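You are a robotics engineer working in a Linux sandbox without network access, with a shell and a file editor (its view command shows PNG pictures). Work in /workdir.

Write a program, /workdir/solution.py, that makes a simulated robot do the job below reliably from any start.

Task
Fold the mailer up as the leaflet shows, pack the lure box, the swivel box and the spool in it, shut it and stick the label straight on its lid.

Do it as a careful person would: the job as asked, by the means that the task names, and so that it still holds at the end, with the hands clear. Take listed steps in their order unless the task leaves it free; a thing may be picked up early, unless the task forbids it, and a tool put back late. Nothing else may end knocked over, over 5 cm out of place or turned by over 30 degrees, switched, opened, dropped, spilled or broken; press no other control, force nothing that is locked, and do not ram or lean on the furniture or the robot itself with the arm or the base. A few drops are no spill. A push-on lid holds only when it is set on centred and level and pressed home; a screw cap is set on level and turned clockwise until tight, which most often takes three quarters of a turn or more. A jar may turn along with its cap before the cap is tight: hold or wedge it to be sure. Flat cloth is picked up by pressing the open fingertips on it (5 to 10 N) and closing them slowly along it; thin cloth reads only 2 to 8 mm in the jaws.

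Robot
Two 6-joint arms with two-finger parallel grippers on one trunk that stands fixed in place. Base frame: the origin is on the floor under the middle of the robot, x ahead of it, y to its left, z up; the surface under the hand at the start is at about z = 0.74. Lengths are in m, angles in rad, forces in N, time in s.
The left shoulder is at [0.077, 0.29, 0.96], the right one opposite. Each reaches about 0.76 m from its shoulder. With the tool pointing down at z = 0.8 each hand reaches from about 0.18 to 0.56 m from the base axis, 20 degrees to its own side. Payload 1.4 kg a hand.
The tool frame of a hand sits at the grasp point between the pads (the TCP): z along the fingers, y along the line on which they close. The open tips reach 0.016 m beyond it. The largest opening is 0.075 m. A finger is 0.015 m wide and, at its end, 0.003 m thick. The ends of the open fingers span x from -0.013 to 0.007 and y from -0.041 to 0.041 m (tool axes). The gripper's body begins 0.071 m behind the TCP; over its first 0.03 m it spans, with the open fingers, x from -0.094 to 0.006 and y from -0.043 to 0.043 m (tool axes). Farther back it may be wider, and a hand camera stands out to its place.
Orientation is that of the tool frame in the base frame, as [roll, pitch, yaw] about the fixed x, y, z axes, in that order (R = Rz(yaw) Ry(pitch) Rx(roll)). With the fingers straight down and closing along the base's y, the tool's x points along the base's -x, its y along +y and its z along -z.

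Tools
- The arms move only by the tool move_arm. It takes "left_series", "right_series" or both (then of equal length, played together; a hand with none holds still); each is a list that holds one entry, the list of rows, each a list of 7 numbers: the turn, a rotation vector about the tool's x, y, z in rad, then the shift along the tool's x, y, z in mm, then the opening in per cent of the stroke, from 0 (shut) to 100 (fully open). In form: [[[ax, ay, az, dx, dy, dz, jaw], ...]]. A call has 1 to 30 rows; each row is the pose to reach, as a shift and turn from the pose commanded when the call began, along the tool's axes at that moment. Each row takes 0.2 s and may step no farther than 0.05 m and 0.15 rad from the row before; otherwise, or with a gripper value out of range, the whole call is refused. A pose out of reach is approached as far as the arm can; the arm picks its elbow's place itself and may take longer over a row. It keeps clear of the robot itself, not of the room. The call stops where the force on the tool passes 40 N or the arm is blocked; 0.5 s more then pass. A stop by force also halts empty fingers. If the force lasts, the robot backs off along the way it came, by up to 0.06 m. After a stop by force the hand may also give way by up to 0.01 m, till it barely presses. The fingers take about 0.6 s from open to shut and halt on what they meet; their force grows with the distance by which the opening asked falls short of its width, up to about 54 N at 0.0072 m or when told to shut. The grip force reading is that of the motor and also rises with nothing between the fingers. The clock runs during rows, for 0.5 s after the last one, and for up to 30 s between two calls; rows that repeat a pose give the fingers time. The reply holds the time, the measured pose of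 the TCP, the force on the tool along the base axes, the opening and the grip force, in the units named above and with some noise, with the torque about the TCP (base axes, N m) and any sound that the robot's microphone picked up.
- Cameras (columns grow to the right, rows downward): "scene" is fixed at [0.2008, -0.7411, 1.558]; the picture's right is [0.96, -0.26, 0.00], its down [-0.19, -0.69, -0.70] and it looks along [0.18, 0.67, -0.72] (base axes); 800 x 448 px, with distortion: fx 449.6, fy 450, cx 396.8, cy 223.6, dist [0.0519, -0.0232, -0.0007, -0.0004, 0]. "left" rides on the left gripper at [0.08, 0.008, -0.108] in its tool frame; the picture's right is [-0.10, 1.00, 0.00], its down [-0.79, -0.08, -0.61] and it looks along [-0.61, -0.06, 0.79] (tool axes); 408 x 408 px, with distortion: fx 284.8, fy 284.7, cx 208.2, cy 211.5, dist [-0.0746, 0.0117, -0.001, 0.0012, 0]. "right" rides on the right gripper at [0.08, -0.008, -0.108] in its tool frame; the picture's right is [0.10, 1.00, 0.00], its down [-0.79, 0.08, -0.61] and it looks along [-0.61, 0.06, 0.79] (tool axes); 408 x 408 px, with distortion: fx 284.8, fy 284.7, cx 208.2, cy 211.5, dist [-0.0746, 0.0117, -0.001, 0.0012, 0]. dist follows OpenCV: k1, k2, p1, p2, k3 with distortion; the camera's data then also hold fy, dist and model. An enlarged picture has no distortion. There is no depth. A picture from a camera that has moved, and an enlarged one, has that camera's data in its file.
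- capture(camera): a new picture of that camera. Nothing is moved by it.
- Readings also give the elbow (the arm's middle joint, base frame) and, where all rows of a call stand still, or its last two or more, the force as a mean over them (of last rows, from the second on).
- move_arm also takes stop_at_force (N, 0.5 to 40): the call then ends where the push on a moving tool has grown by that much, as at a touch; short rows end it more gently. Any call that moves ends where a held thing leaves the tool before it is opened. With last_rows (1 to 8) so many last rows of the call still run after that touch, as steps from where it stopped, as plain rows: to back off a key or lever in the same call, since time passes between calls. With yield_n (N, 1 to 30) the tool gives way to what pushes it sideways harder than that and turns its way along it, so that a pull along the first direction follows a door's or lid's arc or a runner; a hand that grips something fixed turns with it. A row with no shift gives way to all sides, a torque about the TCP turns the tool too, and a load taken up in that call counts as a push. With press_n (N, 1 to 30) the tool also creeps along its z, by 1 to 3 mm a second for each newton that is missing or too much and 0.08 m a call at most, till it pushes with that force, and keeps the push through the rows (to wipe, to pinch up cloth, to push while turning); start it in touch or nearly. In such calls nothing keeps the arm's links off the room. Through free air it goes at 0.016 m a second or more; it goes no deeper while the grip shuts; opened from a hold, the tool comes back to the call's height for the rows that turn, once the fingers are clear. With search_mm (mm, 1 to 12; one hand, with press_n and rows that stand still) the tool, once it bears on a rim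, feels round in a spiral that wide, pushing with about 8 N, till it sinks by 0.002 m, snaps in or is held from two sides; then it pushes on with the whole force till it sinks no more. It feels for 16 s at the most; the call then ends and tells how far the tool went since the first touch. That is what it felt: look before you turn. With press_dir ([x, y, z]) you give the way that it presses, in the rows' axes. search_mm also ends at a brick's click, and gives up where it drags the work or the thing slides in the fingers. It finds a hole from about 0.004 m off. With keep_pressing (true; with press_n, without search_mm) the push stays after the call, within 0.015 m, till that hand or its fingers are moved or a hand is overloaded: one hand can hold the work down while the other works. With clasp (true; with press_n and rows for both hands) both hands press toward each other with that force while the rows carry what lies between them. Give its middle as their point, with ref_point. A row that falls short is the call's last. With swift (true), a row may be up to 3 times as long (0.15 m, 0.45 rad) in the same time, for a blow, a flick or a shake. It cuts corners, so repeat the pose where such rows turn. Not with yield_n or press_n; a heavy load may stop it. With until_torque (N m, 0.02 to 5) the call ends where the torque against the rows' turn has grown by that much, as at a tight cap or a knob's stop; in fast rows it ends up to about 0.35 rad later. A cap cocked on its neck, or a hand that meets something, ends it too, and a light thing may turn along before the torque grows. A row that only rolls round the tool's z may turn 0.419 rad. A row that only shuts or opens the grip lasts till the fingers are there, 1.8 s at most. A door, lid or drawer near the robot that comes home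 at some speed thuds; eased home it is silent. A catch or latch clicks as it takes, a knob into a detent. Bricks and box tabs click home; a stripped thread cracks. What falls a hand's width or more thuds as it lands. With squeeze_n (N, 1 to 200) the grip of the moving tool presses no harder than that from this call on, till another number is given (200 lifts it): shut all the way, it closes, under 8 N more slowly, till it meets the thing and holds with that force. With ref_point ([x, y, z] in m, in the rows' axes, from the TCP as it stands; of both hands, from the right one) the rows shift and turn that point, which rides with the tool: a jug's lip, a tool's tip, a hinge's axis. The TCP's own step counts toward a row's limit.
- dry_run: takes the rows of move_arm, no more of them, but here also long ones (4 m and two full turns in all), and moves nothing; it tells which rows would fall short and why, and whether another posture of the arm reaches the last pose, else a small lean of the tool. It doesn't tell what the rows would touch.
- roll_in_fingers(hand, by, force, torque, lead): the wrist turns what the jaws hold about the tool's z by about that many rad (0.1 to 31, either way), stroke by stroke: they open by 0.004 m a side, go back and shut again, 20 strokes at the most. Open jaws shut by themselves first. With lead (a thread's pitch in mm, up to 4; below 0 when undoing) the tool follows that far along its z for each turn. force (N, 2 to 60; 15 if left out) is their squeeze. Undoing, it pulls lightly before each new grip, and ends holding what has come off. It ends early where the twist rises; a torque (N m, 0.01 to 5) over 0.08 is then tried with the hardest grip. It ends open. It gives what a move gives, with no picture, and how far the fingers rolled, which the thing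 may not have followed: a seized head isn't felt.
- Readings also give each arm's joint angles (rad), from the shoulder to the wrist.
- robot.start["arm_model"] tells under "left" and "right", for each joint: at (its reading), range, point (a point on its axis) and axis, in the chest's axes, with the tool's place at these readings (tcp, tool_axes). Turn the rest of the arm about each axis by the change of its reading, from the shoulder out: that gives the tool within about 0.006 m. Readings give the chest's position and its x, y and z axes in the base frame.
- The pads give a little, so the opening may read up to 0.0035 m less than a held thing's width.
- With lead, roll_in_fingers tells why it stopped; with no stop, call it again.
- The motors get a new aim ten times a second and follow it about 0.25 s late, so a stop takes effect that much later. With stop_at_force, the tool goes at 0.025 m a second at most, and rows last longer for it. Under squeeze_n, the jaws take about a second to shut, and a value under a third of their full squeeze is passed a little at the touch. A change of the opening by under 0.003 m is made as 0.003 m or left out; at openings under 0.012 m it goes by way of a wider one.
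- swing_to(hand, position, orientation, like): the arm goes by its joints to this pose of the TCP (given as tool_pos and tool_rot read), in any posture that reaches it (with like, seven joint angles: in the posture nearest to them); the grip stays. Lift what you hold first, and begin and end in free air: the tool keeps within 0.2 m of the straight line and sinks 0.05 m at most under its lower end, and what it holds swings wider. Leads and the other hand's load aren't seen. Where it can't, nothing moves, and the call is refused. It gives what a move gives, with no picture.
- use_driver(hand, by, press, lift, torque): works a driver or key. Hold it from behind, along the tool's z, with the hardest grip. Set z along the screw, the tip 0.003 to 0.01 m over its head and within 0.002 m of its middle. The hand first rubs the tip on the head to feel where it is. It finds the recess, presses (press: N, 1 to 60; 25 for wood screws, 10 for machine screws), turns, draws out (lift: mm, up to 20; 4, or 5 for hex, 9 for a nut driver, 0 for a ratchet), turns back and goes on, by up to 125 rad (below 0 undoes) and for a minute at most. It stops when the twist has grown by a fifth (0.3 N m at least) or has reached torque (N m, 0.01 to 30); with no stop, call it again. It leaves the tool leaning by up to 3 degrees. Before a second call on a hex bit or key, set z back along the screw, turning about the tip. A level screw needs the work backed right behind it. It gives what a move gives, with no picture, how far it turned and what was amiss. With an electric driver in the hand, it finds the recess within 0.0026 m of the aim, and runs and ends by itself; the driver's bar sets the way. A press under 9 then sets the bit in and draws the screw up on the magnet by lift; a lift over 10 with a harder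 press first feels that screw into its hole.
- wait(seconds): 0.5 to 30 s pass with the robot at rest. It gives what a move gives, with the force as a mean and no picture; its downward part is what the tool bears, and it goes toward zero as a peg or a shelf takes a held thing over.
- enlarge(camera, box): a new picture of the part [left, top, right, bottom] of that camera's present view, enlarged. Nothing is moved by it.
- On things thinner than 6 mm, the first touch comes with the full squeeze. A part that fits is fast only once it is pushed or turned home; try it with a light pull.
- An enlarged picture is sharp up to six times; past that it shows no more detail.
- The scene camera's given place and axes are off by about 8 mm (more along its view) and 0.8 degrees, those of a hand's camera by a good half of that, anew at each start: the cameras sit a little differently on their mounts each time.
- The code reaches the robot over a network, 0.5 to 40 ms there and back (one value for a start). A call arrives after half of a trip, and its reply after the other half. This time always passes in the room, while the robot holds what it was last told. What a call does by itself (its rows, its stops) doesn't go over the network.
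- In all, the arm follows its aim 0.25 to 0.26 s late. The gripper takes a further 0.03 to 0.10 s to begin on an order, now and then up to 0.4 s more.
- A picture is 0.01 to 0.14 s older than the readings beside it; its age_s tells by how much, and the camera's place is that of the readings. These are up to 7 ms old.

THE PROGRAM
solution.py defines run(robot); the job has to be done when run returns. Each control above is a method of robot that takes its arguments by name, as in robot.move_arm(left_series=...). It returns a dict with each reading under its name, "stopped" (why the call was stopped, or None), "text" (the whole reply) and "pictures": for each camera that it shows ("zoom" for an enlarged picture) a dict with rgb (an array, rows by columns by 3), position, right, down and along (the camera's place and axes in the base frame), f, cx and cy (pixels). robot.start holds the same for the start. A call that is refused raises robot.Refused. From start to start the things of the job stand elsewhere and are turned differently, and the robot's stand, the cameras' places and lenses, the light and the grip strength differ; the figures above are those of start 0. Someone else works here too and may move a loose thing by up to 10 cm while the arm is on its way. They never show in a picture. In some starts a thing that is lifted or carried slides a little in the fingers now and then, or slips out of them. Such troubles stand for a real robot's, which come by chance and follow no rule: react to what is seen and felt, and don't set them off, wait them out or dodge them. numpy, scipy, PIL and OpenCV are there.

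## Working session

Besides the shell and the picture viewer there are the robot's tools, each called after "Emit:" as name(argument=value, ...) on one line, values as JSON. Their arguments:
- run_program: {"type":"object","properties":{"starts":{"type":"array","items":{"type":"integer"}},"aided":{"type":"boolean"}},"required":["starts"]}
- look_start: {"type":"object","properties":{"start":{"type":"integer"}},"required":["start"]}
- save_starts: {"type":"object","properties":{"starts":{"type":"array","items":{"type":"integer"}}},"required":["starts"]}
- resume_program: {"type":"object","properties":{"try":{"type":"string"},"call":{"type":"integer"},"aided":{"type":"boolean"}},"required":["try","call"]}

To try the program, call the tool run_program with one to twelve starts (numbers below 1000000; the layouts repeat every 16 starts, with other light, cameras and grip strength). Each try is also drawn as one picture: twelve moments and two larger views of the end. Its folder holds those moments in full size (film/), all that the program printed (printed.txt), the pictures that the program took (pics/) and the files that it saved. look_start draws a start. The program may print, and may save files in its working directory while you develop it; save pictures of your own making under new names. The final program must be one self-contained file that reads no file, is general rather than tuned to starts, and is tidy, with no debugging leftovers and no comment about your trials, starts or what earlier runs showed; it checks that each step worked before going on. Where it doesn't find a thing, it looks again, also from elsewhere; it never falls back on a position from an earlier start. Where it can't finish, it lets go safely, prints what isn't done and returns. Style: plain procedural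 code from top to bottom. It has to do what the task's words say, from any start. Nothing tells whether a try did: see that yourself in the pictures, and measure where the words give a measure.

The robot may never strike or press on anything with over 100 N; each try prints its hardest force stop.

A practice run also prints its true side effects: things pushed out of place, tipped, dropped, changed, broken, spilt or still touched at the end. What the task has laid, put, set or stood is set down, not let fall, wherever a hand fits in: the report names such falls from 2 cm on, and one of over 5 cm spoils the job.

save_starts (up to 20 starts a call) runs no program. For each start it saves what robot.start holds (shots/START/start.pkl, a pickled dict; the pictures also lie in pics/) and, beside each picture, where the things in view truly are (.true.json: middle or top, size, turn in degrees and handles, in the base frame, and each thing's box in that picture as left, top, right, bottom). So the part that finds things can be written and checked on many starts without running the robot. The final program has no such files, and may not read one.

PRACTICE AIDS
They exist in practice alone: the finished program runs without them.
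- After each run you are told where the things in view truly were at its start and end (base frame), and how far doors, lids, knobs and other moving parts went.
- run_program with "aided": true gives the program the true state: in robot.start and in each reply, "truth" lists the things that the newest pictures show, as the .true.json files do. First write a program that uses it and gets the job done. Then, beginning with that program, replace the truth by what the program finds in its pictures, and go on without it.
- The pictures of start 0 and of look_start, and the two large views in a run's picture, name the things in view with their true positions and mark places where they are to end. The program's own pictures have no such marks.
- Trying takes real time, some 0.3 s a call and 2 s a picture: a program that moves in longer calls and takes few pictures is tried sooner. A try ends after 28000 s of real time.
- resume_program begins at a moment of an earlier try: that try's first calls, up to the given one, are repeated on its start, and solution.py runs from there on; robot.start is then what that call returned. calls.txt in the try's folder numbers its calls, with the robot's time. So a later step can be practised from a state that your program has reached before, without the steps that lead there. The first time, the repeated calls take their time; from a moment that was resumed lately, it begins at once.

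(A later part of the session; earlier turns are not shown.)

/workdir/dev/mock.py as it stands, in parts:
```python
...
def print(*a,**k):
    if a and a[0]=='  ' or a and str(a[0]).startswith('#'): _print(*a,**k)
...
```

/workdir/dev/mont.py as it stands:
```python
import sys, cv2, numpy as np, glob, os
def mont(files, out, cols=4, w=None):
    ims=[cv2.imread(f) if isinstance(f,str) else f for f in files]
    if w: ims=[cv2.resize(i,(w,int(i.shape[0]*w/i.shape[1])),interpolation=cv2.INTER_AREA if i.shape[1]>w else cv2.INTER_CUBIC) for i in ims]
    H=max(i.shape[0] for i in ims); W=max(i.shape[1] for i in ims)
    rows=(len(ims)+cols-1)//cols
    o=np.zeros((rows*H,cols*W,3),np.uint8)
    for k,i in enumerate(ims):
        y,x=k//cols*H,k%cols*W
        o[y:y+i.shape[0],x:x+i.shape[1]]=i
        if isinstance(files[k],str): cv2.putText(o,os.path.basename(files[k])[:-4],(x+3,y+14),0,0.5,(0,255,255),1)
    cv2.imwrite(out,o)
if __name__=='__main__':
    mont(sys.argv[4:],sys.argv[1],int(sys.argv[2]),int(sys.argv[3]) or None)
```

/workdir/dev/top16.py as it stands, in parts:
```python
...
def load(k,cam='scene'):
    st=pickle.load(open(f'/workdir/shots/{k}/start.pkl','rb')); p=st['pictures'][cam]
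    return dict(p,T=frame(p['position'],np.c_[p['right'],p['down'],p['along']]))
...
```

Emit:
resume_program(try="026_start0", call=43, aided=true)

```text
start 0: the program ran to its end; ended at 219 s after 73 calls; force stops 0; side effects: tackle mailer right side is still touched; picture: runs/034_start0/film.png
truly, at the start (base frame, m): mailer middle [0.403, -0.021, 0.741], turned -100.0 degrees; lure box middle [0.64, 0.154, 0.748], turned 14.0 degrees; mailer inside top [0.407, -0.022, 0.743], turned -100.0 degrees; swivel box middle [0.357, 0.381, 0.748], turned -87.0 degrees; spool middle [0.608, 0.283, 0.748], turned -90.0 degrees; label middle [0.443, -0.424, 0.815], turned -69.0 degrees; mailer left front ear middle [0.34, 0.102, 0.741], turned to -0.0 degrees (shut 90.0, open 0.0); mailer right front ear middle [0.303, -0.116, 0.741], turned to -0.0 degrees (shut 90.0, open 0.0); mailer front wall middle [0.32, -0.007, 0.741], turned to -0.0 degrees (shut 90.0, open 0.0); mailer left outer wall middle [0.425, 0.107, 0.741], turned to -0.0 degrees (shut 90.0, open 0.0); mailer left wall top middle [0.432, 0.147, 0.741], turned to 0.0 degrees (shut 90.0, open 0.0); mailer left inner wall middle [0.438, 0.185, 0.741], turned to 0.0 degrees (shut 90.0, open 0.0); mailer right outer wall middle [0.381, -0.149, 0.741], turned to -0.0 degrees (shut 90.0, open 0.0); mailer right wall top middle [0.374, -0.188, 0.741], turned to 0.0 degrees (shut 90.0, open 0.0); mailer right inner wall middle [0.368, -0.227, 0.741], turned to 0.0 degrees (shut 90.0, open 0.0); mailer left back ear middle [0.503, 0.074, 0.741], turned to 0.0 degrees (shut 90.0, open 0.0)
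truly, at the end (base frame, m): mailer middle [0.471, 0.004, 0.742], turned -91.0 degrees; lure box middle [0.645, 0.169, 0.748], turned -1.0 degrees; mailer inside top [0.475, 0.004, 0.743], turned -91.0 degrees; swivel box middle [0.357, 0.381, 0.748], turned -87.0 degrees; spool middle [0.608, 0.283, 0.748], turned -90.0 degrees; label middle [0.443, -0.424, 0.815], turned -69.0 degrees; mailer right wall top middle [0.469, -0.165, 0.741], turned to 0.8 degrees (shut 90.0, open 0.0); mailer right outer wall middle [0.47, -0.126, 0.741], turned to -0.1 degrees (shut 90.0, open 0.0); mailer right back ear middle [0.526, -0.107, 0.775], turned to -1.3 degrees (shut 90.0, open 0.0); mailer right inner wall middle [0.469, -0.204, 0.742], turned to -0.0 degrees (shut 90.0, open 0.0); mailer right lid wing middle [0.524, -0.104, 0.856], turned to 0.3 degrees (shut 90.0, open 0.0); mailer right front ear middle [0.389, -0.106, 0.753], turned to 0.3 degrees (shut 90.0, open 0.0); mailer left lid wing middle [0.526, 0.112, 0.856], turned to 0.1 degrees (shut 90.0, open 0.0); mailer back wall middle [0.527, 0.004, 0.777], turned to 77.4 degrees (shut 90.0, open 0.0); mailer tuck flap middle [0.507, 0.004, 0.934], turned to 1.3 degrees (shut 90.0, open 0.0); mailer lid middle [0.525, 0.004, 0.858], turned to 25.0 degrees (shut 90.0, open 0.0)
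truly, parts that move: mailer left front ear turns from 90 (shut) to 0 (open) degrees: -0 at the start, -0 to -0 on the way, 0 at the end; mailer right front ear turns from 90 (shut) to 0 (open) degrees: -0 at the start, -0 to 0.3 on the way, 0.3 at the end; mailer front wall turns from 90 (shut) to 0 (open) degrees: -0 at the start, -0.4 to 56.2 on the way, 15.6 at the end; mailer left outer wall turns from 90 (shut) to 0 (open) degrees: -0 at the start, -0 to 1.8 on the way, 0 at the end; mailer left wall top turns from 90 (shut) to 0 (open) degrees: 0 at the start, 0 to 0 on the way, -0 at the end; mailer left inner wall turns from 90 (shut) to 0 (open) degrees: 0 at the start, 0 to 0 on the way, -0 at the end; mailer right outer wall turns from 90 (shut) to 0 (open) degrees: -0 at the start, -0.1 to 2.7 on the way, -0.1 at the end; mailer right wall top turns from 90 (shut) to 0 (open) degrees: 0 at the start, 0 to 0.8 on the way, 0.8 at the end
  bears [1.7 3.7 0.6] [3.7 0.  0.8]
  top [-1.1 13.6 -6.4]
[56] V: M(440,4,743,y-90,t2) B=2
  bears [1.6 5.7 1.1] [5.7 0.  0.7]
  top [-1.7  7.4 -6.5]
[64] V: M(472,5,786,y-90,t69) F=6 B=69 rO=2
  bears [-1.3 13.8  3. ] [13.8  0.   1. ]
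  top [-4.7  7.5 -9.7]
[72] V: M(475,5,787,y-90,t73) F=4 B=73 lO~=1 rO=3
[77] V alone: M(448,5,766,y-90,t30) F=1 B=30 lO=1 rO=1
== mark V 77
  width 0.0067
[86] bent: M(472,-3,741,y-89,t0) F=56 B=27
[92] let go: M(470,3,764,y-90,t27) F=24 B~=27
== mark P 92
[97] floor held: M(469,6,741,y-89,t0) F=24 B=27
[101] lid top: M(471,5,741,y-90,t0) F=24 B=99 Lid=7
[109] flap held: M(471,4,742,y-91,t0) F~=24 B~=48 Lid=1
== mark B1 109
[112] lid top: M(471,4,741,y-91,t0) F=16 B~=48 Lid=53 Tuck=1 rbe=-7
  ! 115 None ['left hand out of reach, approached as far as the arm can: row 6 (row 6: joint 4 at its end (1 is at the shoulder); short by 0.009 m and 0.017 rad)']
Traceback (most recent call last):
  File "solution.py", line 834, in guarded
    try: body()
         ~~~~^^
  File "solution.py", line 884, in body
    stage1()
    ~~~~~~^^
  File "solution.py", line 879, in stage1
    crease_back_wall(a); see('back free',box=True); snap('back'); mark('B')
    ~~~~~~~~~~~~~~~~^^^
  File "solution.py", line 744, in crease_back_wall
    go('left', backed(S['aim']['left'], 110))
    ~~^^^^^^^^^^^^^^^^^^^^^^^^^^^^^^^^^^^^^^^
  File "solution.py", line 583, in go
    need(move(h, *stops, **options))
    ~~~~^^^^^^^^^^^^^^^^^^^^^^^^^^^^
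  File "solution.py", line 579, in need
    raise Failed(what)
<run_path>.Failed: a move was cut short
```

```bash
cd /workdir/runs/034_start0; ls *.png; python3 ../../dev/mont.py /workdir/v/m.png 3 560 s0*fork.png s0*pinched.png s0*bent.png s1*lid.png; python3 - <<'E'
import pickle,numpy as np
for l in pickle.load(open('log.pkl','rb')):
    r=l['r']
    if 78<l['n']<92 and 'time' in r: print(l['n'],r['left_grip_width'],r['left_grip_force'],r['left_contact_force'],r['left_wrist_torque'])
    if l['n'] in(112,113): print([(t['name'],t.get('now'),t['centre']) for t in r['truth'] if 'mailer' in t['name']])
E
```

```text
film.png
s081_fork.png
s083_pinched.png
s087_bent.png
s102_lid.png
s113_lid.png
79 0.0381 0.0 [-2.7, 0.8, 1.6] [0.04, 0.1, 0.05]
82 0.0067 7.2 [-2.3, 2.0, 2.1] [0.02, 0.0, 0.04]
84 0.0067 44.3 [-1.2, -0.9, 4.4] [0.09, -0.37, -0.06]
85 0.005 34.1 [-3.7, -0.4, 5.5] [-0.13, -0.44, 0.21]
88 0.0022 53.8 [1.3, 0.3, 3.5] [-0.07, -0.21, -0.08]
89 0.0374 0.0 [0.0, 1.7, -2.2] [0.06, 0.08, -0.02]
90 0.0374 0.1 [1.8, -1.0, -3.0] [-0.04, -0.01, -0.05]
91 0.0374 0.0 [1.4, 1.2, -1.6] [-0.04, -0.01, -0.06]Traceback (most recent call last):
  File "<stdin>", line 5, in <module>
KeyError: 'centre'
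```

View /workdir/v/m.png

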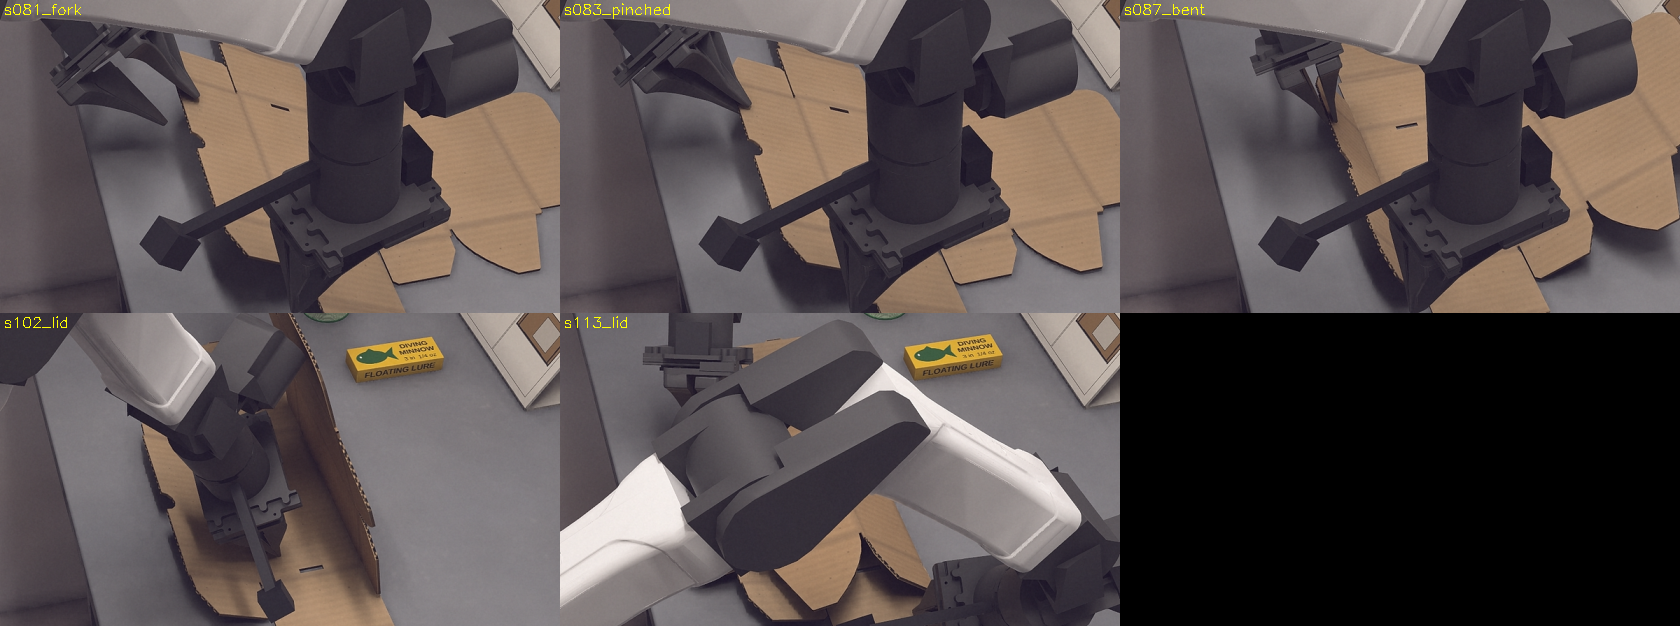

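```bash
cd /workdir/runs/034_start0; python3 - <<'E'
import pickle,numpy as np
for l in pickle.load(open('log.pkl','rb')):
    r=l['r']
    if l['n'] in(112,113):
        for t in r['truth']:
            if 'mailer' in t['name'] and any(k in t['name'] for k in('back','lid','tuck')): print({k:v for k,v in t.items() if k not in('box','boxes')})
E
```

```text
{'name': 'mailer right back ear', 'centre': [0.493, -0.106, 0.766], 'handles': [[0.496, -0.121, 0.765]], 'moves': 'turns', 'axis': [0.76, -0.01, -0.65], 'pivot': [0.489, -0.086, 0.766], 'now': -6.7, 'shut_open': [90.0, 0.0]}
{'name': 'mailer left lid wing', 'centre': [0.421, 0.113, 0.779], 'handles': [[0.409, 0.143, 0.776]], 'moves': 'turns', 'axis': [-0.98, 0.01, -0.22], 'pivot': [0.42, 0.087, 0.779], 'now': 0.1, 'shut_open': [90.0, 0.0]}
{'name': 'mailer tuck flap', 'centre': [0.341, 0.006, 0.761], 'handles': [[0.317, 0.006, 0.755]], 'moves': 'turns', 'axis': [-0.01, -1.0, 0.0], 'pivot': [0.374, 0.005, 0.769], 'now': 1.3, 'shut_open': [90.0, 0.0]}
{'name': 'mailer lid', 'centre': [0.418, 0.005, 0.779], 'moves': 'turns', 'axis': [-0.01, -1.0, 0.0], 'pivot': [0.463, 0.005, 0.789], 'now': 52.9, 'shut_open': [90.0, 0.0]}
{'name': 'mailer right lid wing', 'centre': [0.419, -0.103, 0.779], 'handles': [[0.411, -0.133, 0.777]], 'moves': 'turns', 'axis': [0.98, -0.01, 0.22], 'pivot': [0.419, -0.077, 0.779], 'now': 0.3, 'shut_open': [90.0, 0.0]}
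{'name': 'mailer right back ear', 'centre': [0.493, -0.106, 0.766], 'handles': [[0.496, -0.121, 0.765]], 'moves': 'turns', 'axis': [0.76, -0.01, -0.65], 'pivot': [0.489, -0.086, 0.766], 'now': -6.7, 'shut_open': [90.0, 0.0]}
{'name': 'mailer left lid wing', 'centre': [0.421, 0.113, 0.779], 'handles': [[0.409, 0.143, 0.776]], 'moves': 'turns', 'axis': [-0.98, 0.01, -0.22], 'pivot': [0.42, 0.087, 0.779], 'now': 0.1, 'shut_open': [90.0, 0.0]}
{'name': 'mailer tuck flap', 'centre': [0.341, 0.006, 0.761], 'handles': [[0.317, 0.006, 0.755]], 'moves': 'turns', 'axis': [-0.01, -1.0, 0.0], 'pivot': [0.374, 0.005, 0.769], 'now': 1.3, 'shut_open': [90.0, 0.0]}
{'name': 'mailer lid', 'centre': [0.418, 0.005, 0.779], 'moves': 'turns', 'axis': [-0.01, -1.0, 0.0], 'pivot': [0.463, 0.005, 0.789], 'now': 52.9, 'shut_open': [90.0, 0.0]}
{'name': 'mailer right lid wing', 'centre': [0.419, -0.103, 0.779], 'handles': [[0.411, -0.133, 0.777]], 'moves': 'turns', 'axis': [0.98, -0.01, 0.22], 'pivot': [0.419, -0.077, 0.779], 'now': 0.3, 'shut_open': [90.0, 0.0]}
```

```bash
cd /workdir; ls; wc -l src/*.py dev/*.py; cat src/10_arm.py
```

```text
dev
pics
runs
shots
solution.py
src
start0
v
   271 src/10_arm.py
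    92 src/20_cam.py
   142 src/30_blank.py
    21 src/40_model.py
   102 src/50_moves.py
   164 src/60_fold.py
    45 dev/base0.py
    96 dev/chk.py
    82 dev/dbg.py
    20 dev/e1.py
    27 dev/e10.py
    21 dev/e11.py
    27 dev/e12.py
    18 dev/e13.py
    39 dev/e14.py
    31 dev/e15.py
    30 dev/e16.py
    31 dev/e17.py
    33 dev/e18.py
    18 dev/e19.py
    30 dev/e2.py
     6 dev/e20.py
    18 dev/e21.py
    11 dev/e22.py
    26 dev/e3.py
    49 dev/e4.py
    22 dev/e5.py
    20 dev/e6.py
    22 dev/e7.py
    18 dev/e8.py
    19 dev/e9.py
    12 dev/fit2.py
    34 dev/fit3.py
    12 dev/fit4.py
    25 dev/fit5.py
     6 dev/fit6.py
    19 dev/fit7.py
    15 dev/fitarm.py
    29 dev/kin.py
    35 dev/mock.py
    14 dev/mont.py
    13 dev/top16.py
    27 dev/vis0.py
    41 dev/w1.py
  1833 total
import numpy as np
import cv2
from scipy.optimize import least_squares
from scipy.spatial.transform import Rotation as Rot

TABLE = 0.74
HANDS = ('left', 'right')
SIDE = {'left': 1, 'right': -1}
OTHER = {'left': 'right', 'right': 'left'}
UP = np.array([0, 0, 1.0])

S = {}      # what the program knows so far: readings, calibration, places


class Failed(Exception):
    """A step did not work and cannot be put right."""


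# ---------------------------------------------------------------- poses

def unit(v):
    return np.asarray(v, float) / np.linalg.norm(v)


def turn(axis, angle):
    """Rotation matrix about x, y or z (0, 1, 2); angle in rad."""
    c, s = np.cos(angle), np.sin(angle)
    i, j = (axis + 1) % 3, (axis + 2) % 3
    R = np.eye(3)
    R[i, i], R[i, j], R[j, i], R[j, j] = c, -s, s, c
    return R


def frame(p=(0, 0, 0), R=np.eye(3)):
    T = np.eye(4)
    T[:3, :3], T[:3, 3] = R, p
    return T


def small(v):
    """The pose of a rotation vector followed by a shift."""
    return frame(v[3:6], cv2.Rodrigues(np.array(v[:3], float))[0])


def flat(x, y, yaw, z=TABLE):
    return frame([x, y, z], turn(2, yaw))


def inv(T):
    return frame(-T[:3, :3].T @ T[:3, 3], T[:3, :3].T)


def put(T, X):
    return np.asarray(X) @ T[:3, :3].T + T[:3, 3]


def shifted(T, d):
    return frame(T[:3, 3] + d, T[:3, :3])


def rotvec(R):
    return Rot.from_matrix(R[:3, :3]).as_rotvec()


def yaw_of(T):
    return np.arctan2(T[1, 0], T[0, 0])


def wrap(a, period=2 * np.pi):
    return (a + period / 2) % period - period / 2


# ---------------------------------------------------------------- arms
# A hand's pose is that of its fingertips' middle, with the tool's axes.

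TO_TIP = frame([0, 0, 0.016])
WRIST_TO_TIP = np.array([0.044, 0, 0.1823])
TOOL_AT_ZERO = np.array([[0, 0, 1.0], [0, 1, 0], [-1, 0, 0]])
LIMITS = np.array([[-2.5, 2.5], [-1.536, 2.059], [0.45, 3.054], [-1.536, 1.536], [0.035, 3.107], [-2.059, 2.059]])
PLAY = np.radians(0.1)
STIFFNESS = np.array([80, 80, 80, 12, 12, 12.0])     # N m per rad
# The corners of the open gripper and of its camera.
HULL = np.array([[x, s * y, z] for s in (-1, 1) for x, y, z in [
    (0.006, 0.041, 0), (-0.006, 0.041, 0), (0.008, 0.06, -0.086), (-0.097, 0.06, -0.076),
    (-0.1, 0.045, -0.126), (0.1, 0.025, -0.116), (0.1, 0.025, -0.146)]])


def forward(h, q):
    s = SIDE[h]
    R = turn(2, -s * q[0])
    p = np.array([0.06, 0.3 * s, 0.96]) + R @ [0.02, 0, 0]
    for angle, link in ((q[1], [0, 0, 0.264]), (q[2] - np.pi / 2, [0.245, 0, 0.06]), (q[3], [0.074, 0, 0])):
        R = R @ turn(1, angle)
        p = p + R @ link
    R = R @ turn(2, s * (q[4] - np.pi / 2)) @ turn(0, -s * q[5]) @ TOOL_AT_ZERO
    return frame(p + R @ WRIST_TO_TIP, R)


def joints_for(h, T):
    """The joint angles for a pose; beyond its reach the elbow comes out stretched."""
    s = SIDE[h]
    w = T[:3, 3] - T[:3, :3] @ WRIST_TO_TIP - [0.06, 0.3 * s, 0.96]
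    swing = np.arctan2(w[1], w[0])
    M = turn(2, -swing) @ T[:3, :3] @ TOOL_AT_ZERO.T
    pitch = wrap(np.arctan2(-M[2, 0], M[0, 0]) - np.pi / 2) + np.pi / 2
    x, z = np.hypot(w[0], w[1]) - 0.02 - 0.074 * np.cos(pitch), w[2] + 0.074 * np.sin(pitch)
    upper, fore = 0.264, np.hypot(0.245, 0.06)
    bend = np.arccos(np.clip((x * x + z * z - upper ** 2 - fore ** 2) / (2 * upper * fore), -1, 1))
    shoulder = np.arctan2(x, z) - np.arctan2(fore * np.sin(bend), upper + fore * np.cos(bend))
    elbow = bend + np.arctan2(0.06, 0.245)
    return np.array([-s * swing, shoulder, elbow, pitch - shoulder - elbow + np.pi / 2,
                     np.pi / 2 + s * np.arcsin(np.clip(M[1, 0], -1, 1)), -s * np.arctan2(-M[1, 2], M[1, 1])])


def room(h, T):
    """How far (rad) the tightest joint is from its end at this pose."""
    q = joints_for(h, T) - S['offset'][h]
    return min((q - LIMITS[:, 0]).min(), (LIMITS[:, 1] - q).min())


def read_pose(h):
    r = S['reply']
    return frame(r[h + '_tool_pos'], Rot.from_euler('xyz', r[h + '_tool_rot']).as_matrix()) @ TO_TIP


def hand(h):
    """Where the hand truly is, by its calibrated readings."""
    return forward(h, joints_for(h, read_pose(h)) + S['offset'][h] - PLAY * S['way'][h])


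def note(reply):
    for h in HANDS:
        moved = np.delete(np.array(reply[h + '_joint angles']) - S['reply'][h + '_joint angles'], 2)
        S['way'][h] = np.clip(S['way'][h] + moved / 0.004, -1, 1)
    S['reply'] = reply


def trailing(q, sense):
    """How far the joints' friction holds them behind their orders when they turn in these senses."""
    pitch = q[1] + q[2] + q[3] - np.pi / 2
    load = 8.85 * np.sin(q[1]) + 4.82 + 0.87 * np.cos(pitch)
    friction = [0.41, 0.38 + 0.1 * load, 0.89, 0.63 + 0.66 * abs(np.cos(pitch) * np.sin(q[4])),
                0.72 + 0.455 * abs(np.sin(pitch) * np.cos(q[4])), 0.65]
    return np.radians(sense * friction - [0, 0.02 * load, 0.12, 0.08, 0.06, 0])


def sag(h, q, force):
    """How far the joints give when the fingertips push with this force."""
    tip = forward(h, q)[:3, 3]
    return np.array([(forward(h, q + 1e-4 * e)[:3, 3] - tip) @ force for e in np.eye(6)]) / 1e-4 / STIFFNESS


def orders_for(h, poses, push):
    """The joint orders that take the hand through the poses. The push is one to end with, or one for each pose."""
    if push.ndim == 1:
        push = np.linspace(S['push'][h], push, len(poses) + 1)[1:]
    orders, last, give = [], joints_for(h, S['aim'][h]), sag(h, joints_for(h, S['aim'][h]), S['push'][h])
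    for k, T in enumerate(poses):
        q, force = joints_for(h, T), push[min(k, len(push) - 1)]
        before, give = give, sag(h, q, force) if force.any() else np.zeros(6)
        S['sense'][h] = np.clip(S['sense'][h] + (q - last + give - before) / 0.002, -1, 1)
        orders.append(q - S['offset'][h] + trailing(q, S['sense'][h]) + give + S['trim'][h])
        last = q
    S['aim'][h], S['push'][h] = poses[-1], push[-1]
    return orders


def rows_needed(h, a, b):
    poses = [forward(h, a + (b - a) * k / 4) @ inv(TO_TIP) for k in range(5)]
    steps = [inv(A) @ B for A, B in zip(poses, poses[1:])]
    return int(4 * max(max(np.linalg.norm(D[:3, 3]) / 0.04, np.linalg.norm(rotvec(D)) / 0.135) for D in steps)) + 1


def play(paths, jaw=None, push=None, **options):
    """Run the hands through their lists of poses, a pose a row. False if that was cut short.
    A hand's opening (per cent) and push are one for all poses or one for each."""
    count = max(len(p) for p in paths.values())
    jaws = {h: (np.ravel((jaw or {}).get(h, S['jaw'][h])).tolist()) for h in paths}
    S['jaw'].update({h: j[-1] for h, j in jaws.items()})
    orders = {h: [S['order'][h]] + orders_for(h, (list(p) + [p[-1]] * count)[:count],
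                                              np.array((push or {}).get(h, S['push'][h]), float))
              for h, p in paths.items()}
    rows = []
    for k in range(count):
        n = max(rows_needed(h, *q[k:k + 2]) for h, q in orders.items())
        rows += [{h: (q[k] + (q[k + 1] - q[k]) * i / n, jaws[h][min(k, len(jaws[h]) - 1)]) for h, q in orders.items()}
                 for i in range(1, n + 1)]
    for first in range(0, len(rows), 30):
        series = {}
        for h in paths:
            start = TO_TIP @ inv(forward(h, S['order'][h]))
            steps = [(start @ forward(h, row[h][0]) @ inv(TO_TIP), row[h][1]) for row in rows[first:first + 30]]
            series[h + '_series'] = [[[*map(float, rotvec(D)), *map(float, 1000 * D[:3, 3]), float(opening)]
                                      for D, opening in steps]]
            S['order'][h] = rows[first:first + 30][-1][h][0]
        note(S['robot'].move_arm(**series, **options))
        if S['reply']['stopped'] or 'out of reach' in S['reply']['text']:
            for h in paths:
                sync(h)
            return False
    return True


def sync(h):
    """Make the hand's order, and our record of it, the place where it is."""
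    T = read_pose(h) @ inv(TO_TIP)
    try:
        note(S['robot'].swing_to(hand=h, position=T[:3, 3].tolist(),
                                 orientation=Rot.from_matrix(T[:3, :3]).as_euler('xyz').tolist()))
    except S['robot'].Refused:
        pass
    S['order'][h], S['aim'][h] = joints_for(h, T @ TO_TIP), hand(h)
    S['sense'][h], S['trim'][h], S['push'][h] = np.zeros(6), np.zeros(6), np.zeros(3)


def line(A, B, step=0.02, swing=0.09):
    """Poses on the straight way from A (left out) to B."""
    v, d = rotvec(inv(A) @ B), B[:3, 3] - A[:3, 3]
    n = int(max(1, np.ceil(np.linalg.norm(d) / step), np.ceil(np.linalg.norm(v) / swing)))
    return [frame(A[:3, 3] + d * k / n, A[:3, :3] @ cv2.Rodrigues(v * k / n)[0]) for k in range(1, n + 1)]


def lines(A, stops, step=0.02, swing=0.09):
    return [T for a, b in zip([A] + list(stops), stops) for T in line(a, b, step, swing)]


def arc(h, A, B):
    """Poses on the way from A (left out) to B along which the joints turn evenly."""
    a, b = joints_for(h, A), joints_for(h, B)
    coarse = [forward(h, a + (b - a) * k / 8) for k in range(9)]
    n = 8 * max(max(np.linalg.norm(P[:3, 3] - Q[:3, 3]) / 0.024, np.linalg.norm(rotvec(inv(P) @ Q)) / 0.11)
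                for P, Q in zip(coarse, coarse[1:]))
    n = int(max(n, np.abs(b - a).max() / 0.11)) + 1
    return [forward(h, a + (b - a) * k / n) for k in range(1, n + 1)]


def move(h, *stops, step=0.02, jaw=None, push=None, rest=0, **options):
    """Move one hand in straight lines through the stops."""
    path = lines(S['aim'][h], stops, step)
    return play({h: path + path[-1:] * rest}, None if jaw is None else {h: jaw},
                None if push is None else {h: push}, **options)


def grip(h, jaw, **options):
    """Set the opening (per cent) and return the width that is reached."""
    play({h: [S['aim'][h]] * 5}, {h: jaw}, **options)
    return S['reply'][h + '_grip_width']


def begin(robot):
    S.update(robot=robot, reply=robot.start)
    for key in ('offset', 'way', 'sense', 'trim'):
        S[key] = {h: np.zeros(6) for h in HANDS}
    S['push'] = {h: np.zeros(3) for h in HANDS}
    S['aim'] = {h: read_pose(h) for h in HANDS}
    S['order'] = {h: joints_for(h, read_pose(h)) for h in HANDS}
    S['jaw'] = {h: 100 for h in HANDS}
    S['mount'] = {h: MOUNT[h] for h in HANDS}
    S['scene'] = np.eye(4)


def pointing(p, heading, lean, roll=0):
    """A hand at p, leaning its fingers by `lean` degrees from straight down toward `heading`.
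    At roll 0 the fingers' straight edges and the camera are on the side it leans away from."""
    heading, lean, roll = np.radians([heading, lean, roll])
    return frame(p, turn(2, heading) @ turn(1, -lean) @ turn(2, roll) @ np.diag([-1.0, 1, -1]))


def parked(h):
    return pointing([0.27, 0.44 * SIDE[h], 0.93], 34 * SIDE[h], 0)
```

```bash
cd /workdir; cat src/40_model.py src/50_moves.py src/60_fold.py
```

```text
# ---------------------------------------------------------------- the mailer as hinged panels
# Sides are -1 (the mailer's left) and 1. A crease is (parent panel, distance from the origin, outward direction).

CREASES = {'front': ('floor', 0.0475, (0, -1, 0)), 'back': ('floor', 0.0475, (0, 1, 0)),
           'lid': ('back', 0.1205, (0, 1, 0)), 'tuck': ('lid', 0.2124, (0, 1, 0))}
for s in (-1, 1):
    CREASES.update({('front ear', s): ('front', 0.0898, (s, 0, 0)), ('back ear', s): ('back', 0.0898, (s, 0, 0)),
                    ('outer', s): ('floor', 0.0932, (s, 0, 0)), ('top', s): (('outer', s), 0.1664, (s, 0, 0)),
                    ('inner', s): (('top', s), 0.1731, (s, 0, 0)), ('wing', s): ('lid', 0.082, (s, 0, 0))})


def panel(name, angles):
    """The move that takes a panel from the flat blank to its place at these crease angles (degrees)."""
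    if name == 'floor':
        return np.eye(4)
    parent, distance, outward = CREASES[name]
    pivot = distance * np.array(outward) + [0, 0, CARD / 2]
    R = cv2.Rodrigues(np.cross(outward, UP) * np.radians(angles.get(name, 0)))[0]
    return panel(parent, angles) @ frame(pivot - R @ pivot, R)


# ---------------------------------------------------------------- moves in the mailer's frame (mm, degrees, N)
# A move is written for the right hand on the mailer's right side, and mirrored for the left hand.

EX, EY = np.array([1.0, 0, 0]), np.array([0, 1.0, 0])


def mirror(h, v):
    return np.asarray(v, float) * [-SIDE[h], 1, 1]


def at(h, p, heading, lean, roll=0, tilt=0, finger=0):
    """Like pointing(); tilt leans the fingers on to the left of the heading.
    The point that comes to p lies `finger` mm from the middle, along the line on which they close."""
    s = -SIDE[h]
    heading, lean, tilt, roll = np.radians([90 + s * (heading - 90), lean, s * tilt, s * roll])
    R = turn(2, heading) @ turn(1, -lean) @ turn(0, tilt) @ turn(2, roll) @ np.diag([-1.0, 1, -1])
    return S['box'] @ frame(mirror(h, p) / 1000, R) @ frame([0, -s * finger / 1000, 0])


def along(h, force):
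    return mirror(h, force) @ S['box'][:3, :3].T


def miss(h):
    """How far the fingertips are from their aim."""
    return mirror(h, 1000 * (hand(h)[:3, 3] - S['aim'][h][:3, 3]) @ S['box'][:3, :3])


def raised(T, mm):
    return shifted(T, UP * mm / 1000)


def backed(T, mm):
    return T @ frame([0, 0, -mm / 1000])


def ramp(t, *knots):
    """Straight lines through the knots (t, value, value, ...)."""
    knots = np.array(knots, float)
    return np.squeeze([np.interp(t, knots[:, 0], column) for column in knots[:, 1:].T])


def swing(hinge, out, angle, radius, off=0, inward=UP):
    """A point of a flap that lies along `out` when flat: `radius` from its hinge, `off` to its inner side."""
    c, s = np.cos(np.radians(angle)), np.sin(np.radians(angle))
    return np.asarray(hinge) + (radius * c - off * s) * out + (radius * s + off * c) * inward


def need(done, what='a move was cut short'):
    if not done:
        raise Failed(what)


def go(h, *stops, **options):
    need(move(h, *stops, **options))


def follow(h, poses, forces=None, jaw=None, rest=1, **options):
    need(play({h: list(poses) + [poses[-1]] * rest}, None if jaw is None else {h: jaw},
              None if forces is None else {h: along(h, forces)}, **options))


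def travel(h, *stops, jaw=None):
    """Go through free air, from stop to stop."""
    follow(h, [T for A, B in zip((S['aim'][h],) + stops, stops) for T in arc(h, A, B)], jaw=jaw, rest=0)


def aside(h):
    """Out of the other hand's way, above the mailer's flaps."""
    x, y = S['box'][:2, 3]
    return pointing([x - 0.07, y + 0.26 * SIDE[h], 0.9], -12 * SIDE[h], 5)


def hold(h, T, force=18):
    """Come down with shut fingers and keep pressing."""
    go(h, raised(T, 25), raised(T, 6), T, jaw=0)
    go(h, T, push=-force * UP, rest=2)


def let_go(h, mm=30):
    go(h, S['aim'][h], push=np.zeros(3), rest=1)
    go(h, raised(S['aim'][h], mm))


def peel(h, pose, out, radius, top, lift, bear, jaw):
    """Raise a flat flap: a finger bears on its edge, low down, and carries it up by friction."""
    beyond = shifted(pose(0), along(h, 0.009 * out))
    travel(h, raised(beyond, 45), jaw=jaw)
    go(h, raised(beyond, 8), rest=1)
    go(h, raised(beyond, -3), step=0.003, rest=1)
    felt = (miss(h)[2] - 3) * UP
    go(h, raised(beyond, felt[2]), push=-3 * UP)
    go(h, raised(pose(0), felt[2]), step=0.002, push=along(h, -bear * out - 3 * UP), rest=2)
    felt = along(h, felt + (miss(h) @ out) * out) / 1000
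    print('  bears', miss(h), felt*1000)
    angles = np.r_[0, 1, 3, 6, np.arange(10, top + 0.1, 5)]
    follow(h, [shifted(pose(a), felt) for a in angles],
           [swing(0, out, a, -ramp(a, (20, bear), (50, 0.6 * bear)), ramp(a, (0, -3), (1, 0), (14, lift))) for a in angles])
    print('  top', miss(h))
    return miss(h) @ swing(0, out, top, -1) < 8


# ---------------------------------------------------------------- folding the mailer up

def wall_pinch(h, angle, x=55, depth=22, tilt=28, off=0):
    """The pose that holds the front wall by its faces at this angle."""
    return at(h, swing([x, -47.5, 1.5], -EY, angle, 73 - depth, off), 90, 90 - angle, 90, tilt)


def under_lid(h, angle):
    """The pose with the shut fingers behind the tuck flap, the back wall and lid being at this angle."""
    yaw, dip, roll, radius, reach = ramp(angle, (15, 30, 36, 0, 190, 16), (40, 18, 25, 0, 190, 16), (60, 3, 15, 0, 190, 16),
                                         (75, -8, 8, 0, 190, 20), (90, -15, 0, 8, 190, 24), (110, -16, -10, 25, 186, 28),
                                         (130, -10, -25, 42, 180, 30), (175, 10, -55, 78, 165, 30))
    yaw, dip, s = np.radians(yaw), np.radians(dip), -SIDE[h]
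    z = mirror(h, [-np.cos(dip) * np.cos(yaw), np.cos(dip) * np.sin(yaw), -np.sin(dip)])
    x = s * unit(np.cross(UP, z))
    tip = mirror(h, [77.4, 47.5 + radius, 0]) + reach * z
    tip[2] = min(tip[2], 0) - 4 if dip > 0 else -5
    return S['box'] @ panel('back', {'back': angle}) @ frame(tip / 1000, np.c_[x, np.cross(z, x), z] @ turn(2, s * np.radians(roll)))


def behind_back_ear(h, angle, off=-6):
    heading, lean, radius = ramp(angle, (0, 185, 47, 37), (45, 165, 45, 35), (90, 135, 40, 33), (140, 104, 31, 33))
    return at(h, swing([89.8, 47.5, 9], EX, angle, radius, off, -EY), heading, lean, -90)


def before_front_ear(h, angle, wall, off=-5):
    rise, inward = swing(0, -EY, wall, 1), swing(0, -EY, wall, 0, 1)
    return at(h, swing(np.array([89.8, -47.5, 1.5]) + 45 * rise, EX, angle, 30, off, inward), 90, 90 - wall, 90, 38)


def on_side(h, outer, inner, radius, width=0, lean=10, tilt=0, off=-1.5, y=0):
    """The pose with the inner finger on the inner wall's outside, `radius` from its crease."""
    apex = swing(swing([93.2, y, 1.5], EX, outer, 73.2), EX, outer + inner / 2, 6.7)
    return at(h, swing(apex, EX, outer + inner, radius, off), 180, lean, -90, -tilt, width / 2)


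def tip_up_front():
    """Bend the flat blank a little at the back wall's foot, so that the front wall stays up in the air."""
    holder = at('right', [42, 88, 2], 178, 45)
    travel('right', raised(holder, 40), jaw=0)
    hold('right', holder)

    def pose(angle, beyond=0):
        return at('left', swing([34, 47.5, 0], -EY, angle, 168 + beyond), 90, 10, 90, finger=37.5)

    for attempt in range(3):
        carried = peel('left', pose, -EY, 168, 70, 1.9, 6, 100)
        see('V')
        follow('left', [pose(a) for a in range(64, 22, -5)] + [shifted(pose(24, 18), along('left', [0.02, 0, 0.02]))], [0, 0, 0])
        if carried:
            break
    let_go('right', 40)
    travel('right', aside('right'))


def take_front_wall(h, slope, raised_by=0, tilt=28):
    """Fork the front wall's edge, shut the fingers on it and set its foot on the table.
    The wall slopes by this angle, of which the floor's own slope makes `raised_by`."""
    foot = swing([55, 47.5, 1.5], -EY, raised_by, 95)
    angle = slope + ramp(slope, (30, 20), (60, 8), (85, 0))

    def fork(radius):
        return at(h, swing(foot, -EY, slope, radius, -0.17 * (angle - slope)), 90, 90 - angle, 90, tilt)

    travel(h, raised(fork(105), 25), jaw=50)
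    go(h, fork(90), fork(51), step=0.01, rest=1); snap('fork')
    held = fork(51) if raised_by else wall_pinch(h, angle, tilt=tilt)
    follow(h, [fork(51)] * 2 + line(fork(51), held, 0.005) + [held] * 3, jaw=[35, 22, 14, 7, 0])
    print('  width', S['reply'][h+'_grip_width']); snap('pinched')
    go(h, wall_pinch(h, angle, tilt=tilt), push=-6 * UP, step=0.008, rest=1)
    S['wall'] = angle


def turn_front_wall(h, angle, press=8):
    angles = np.linspace(S['wall'], angle, int(abs(angle - S['wall']) / 4) + 3)[1:]
    follow(h, [wall_pinch(h, t) for t in angles], [0, 0, -press])
    S['wall'] = angle


def release_front_wall(h, rest):
    """Turn the wall back to where it stays by itself, and draw the fingers off."""
    turn_front_wall(h, max(rest + 8, 48), 3)
    T = S['aim'][h]
    follow(h, [T] * 4, [0, 0, 0], jaw=[15, 30, 45, 50])
    go(h, shifted(T, along(h, swing(0, -EY, rest, 0.045))), step=0.012)
    go(h, raised(S['aim'][h], 50))


def sweep_lid(h, start, top, stop):
    def force(t):
        return swing(0, EY, t, -ramp(t, (100, 0), (130, 1), (175, 0)), ramp(t, (start, 0), (max(start + 25, stop * 0 + 2 * start), 1.7)))

    angles = np.arange(start, top + 0.1, 4)
    follow(h, [under_lid(h, t) for t in angles], [force(t) for t in angles])
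    see('lid top'); snap('lid')
    follow(h, [under_lid(h, t) for t in np.arange(top, stop, -5)], [0, 0, 0])


def crease_back_wall(start):
    holder = at('right', [62, -18, 2], 130, 30, 45)
    travel('left', aside('left'), jaw=0)
    travel('right', raised(holder, 80), jaw=0)
    hold('right', holder)
    see('floor held', box=True)
    T = under_lid('left', start - 2)
    travel('left', raised(backed(T, 90), 30))
    go('left', backed(T, 30), T, step=0.01)
    sweep_lid('left', start, 104, 48)
    let_go('right', 20)
    holder = at('right', [150, 25, 2], 175, 38, -90)
    go('right', shifted(S['aim']['right'], along('right', [0.05, 0, 0.05])), raised(holder, 50))
    hold('right', holder); see('flap held', box=True); mark('B1')
    sweep_lid('left', 50, 174, 86)
    go('left', backed(S['aim']['left'], 110))
    let_go('right', 50)
    travel('left', aside('left'))
    travel('right', aside('right'))


def fold_back_ear(h):
    T = behind_back_ear(h, 0, -16)
    travel(h, raised(backed(T, 60), 15), jaw=0)
    go(h, backed(T, 20), T, step=0.01)
    angles = np.arange(0, 171, 7)
    follow(h, [behind_back_ear(h, e) for e in angles], [swing(0, EX, e, 0, ramp(e, (0, 0.5), (20, 3)), -EY) for e in angles])
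    see('back ear top', h); snap('bear')
    follow(h, [behind_back_ear(h, e, -9) for e in range(160, 70, -12)], [0, 0, 0])
    go(h, backed(S['aim'][h], 70))


def fold_front_ear(h, wall):
    T = before_front_ear(h, 0, wall, -16)
    travel(h, backed(T, 70), jaw=0)
    go(h, T, step=0.012)
    angles = np.arange(0, 176, 8)
    inward = swing(0, -EY, wall, 0, 1)
    follow(h, [before_front_ear(h, e, wall) for e in angles], [swing(0, EX, e, 0, ramp(e, (0, 0.5), (20, 3.7)), inward) for e in angles])
    see('front ear top', h); snap('fear')
    follow(h, [before_front_ear(h, e, wall, -10) for e in range(165, 70, -12)], [0, 0, 0])
    go(h, raised(backed(S['aim'][h], 40), 40))


def roll_side(h):
    def low(a):
        return on_side(h, a, min(a / 2, 12), 73.6, tilt=ramp(a, (20, 0), (55, 22)), y=-20)

    peel(h, low, EX, 151, 55, 1.2, 3, 0)
    see('peeled', h); snap('peeled')
    path = [ramp(t, (0, 55, 12, 73.6, 0, 10, 22, -1.5, -20), (9, 91, 15, 52, 0, 8, 33, -4, -8), (15, 91, 45, 48, 62, 0, 33, -4, 0),
                 (20, 91, 75, 48, 62, 0, 30, -3, 0)) for t in range(1, 21)]
    follow(h, [on_side(h, *p) for p in path], [swing(0, EX, p[0] + p[1], -2 * (k < 9), ramp(k, (0, 1.2), (8, 1.5), (11, 3.5))) for k, p in enumerate(path)],
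           [p[3] / 0.75 for p in path])
    see('over', h); snap('over'); mark('over'+h)
    path = [ramp(t, (0, 91, 75, 48, 62, 0, 30, -3), (4, 91, 100, 48, 60, 0, 30, -2), (10, 91, 135, 48, 47, 0, 30, -2),
                 (16, 91, 165, 50, 25, 0, 30, -2), (20, 90, 180, 50, 10, 0, 30, -1.5)) for t in range(1, 21)]
    follow(h, [on_side(h, *p) for p in path[:12]], [[0, 0, -ramp(k, (0, 3.5), (8, 3.5), (19, 1))] for k in range(12)], [p[3] / 0.75 for p in path[:12]])
    see('down', h); snap('down')
    follow(h, [on_side(h, *p) for p in path[12:]], [0, 0, -1], [p[3] / 0.75 for p in path[12:]] + [0], rest=4)
    see('squeezed', h); snap('squeezed'); print(S['reply'][h+'_grip_width'])
    go(h, S['aim'][h], push=np.zeros(3), jaw=40, rest=3)
    go(h, backed(S['aim'][h], 75))
    see('side done', h)
```

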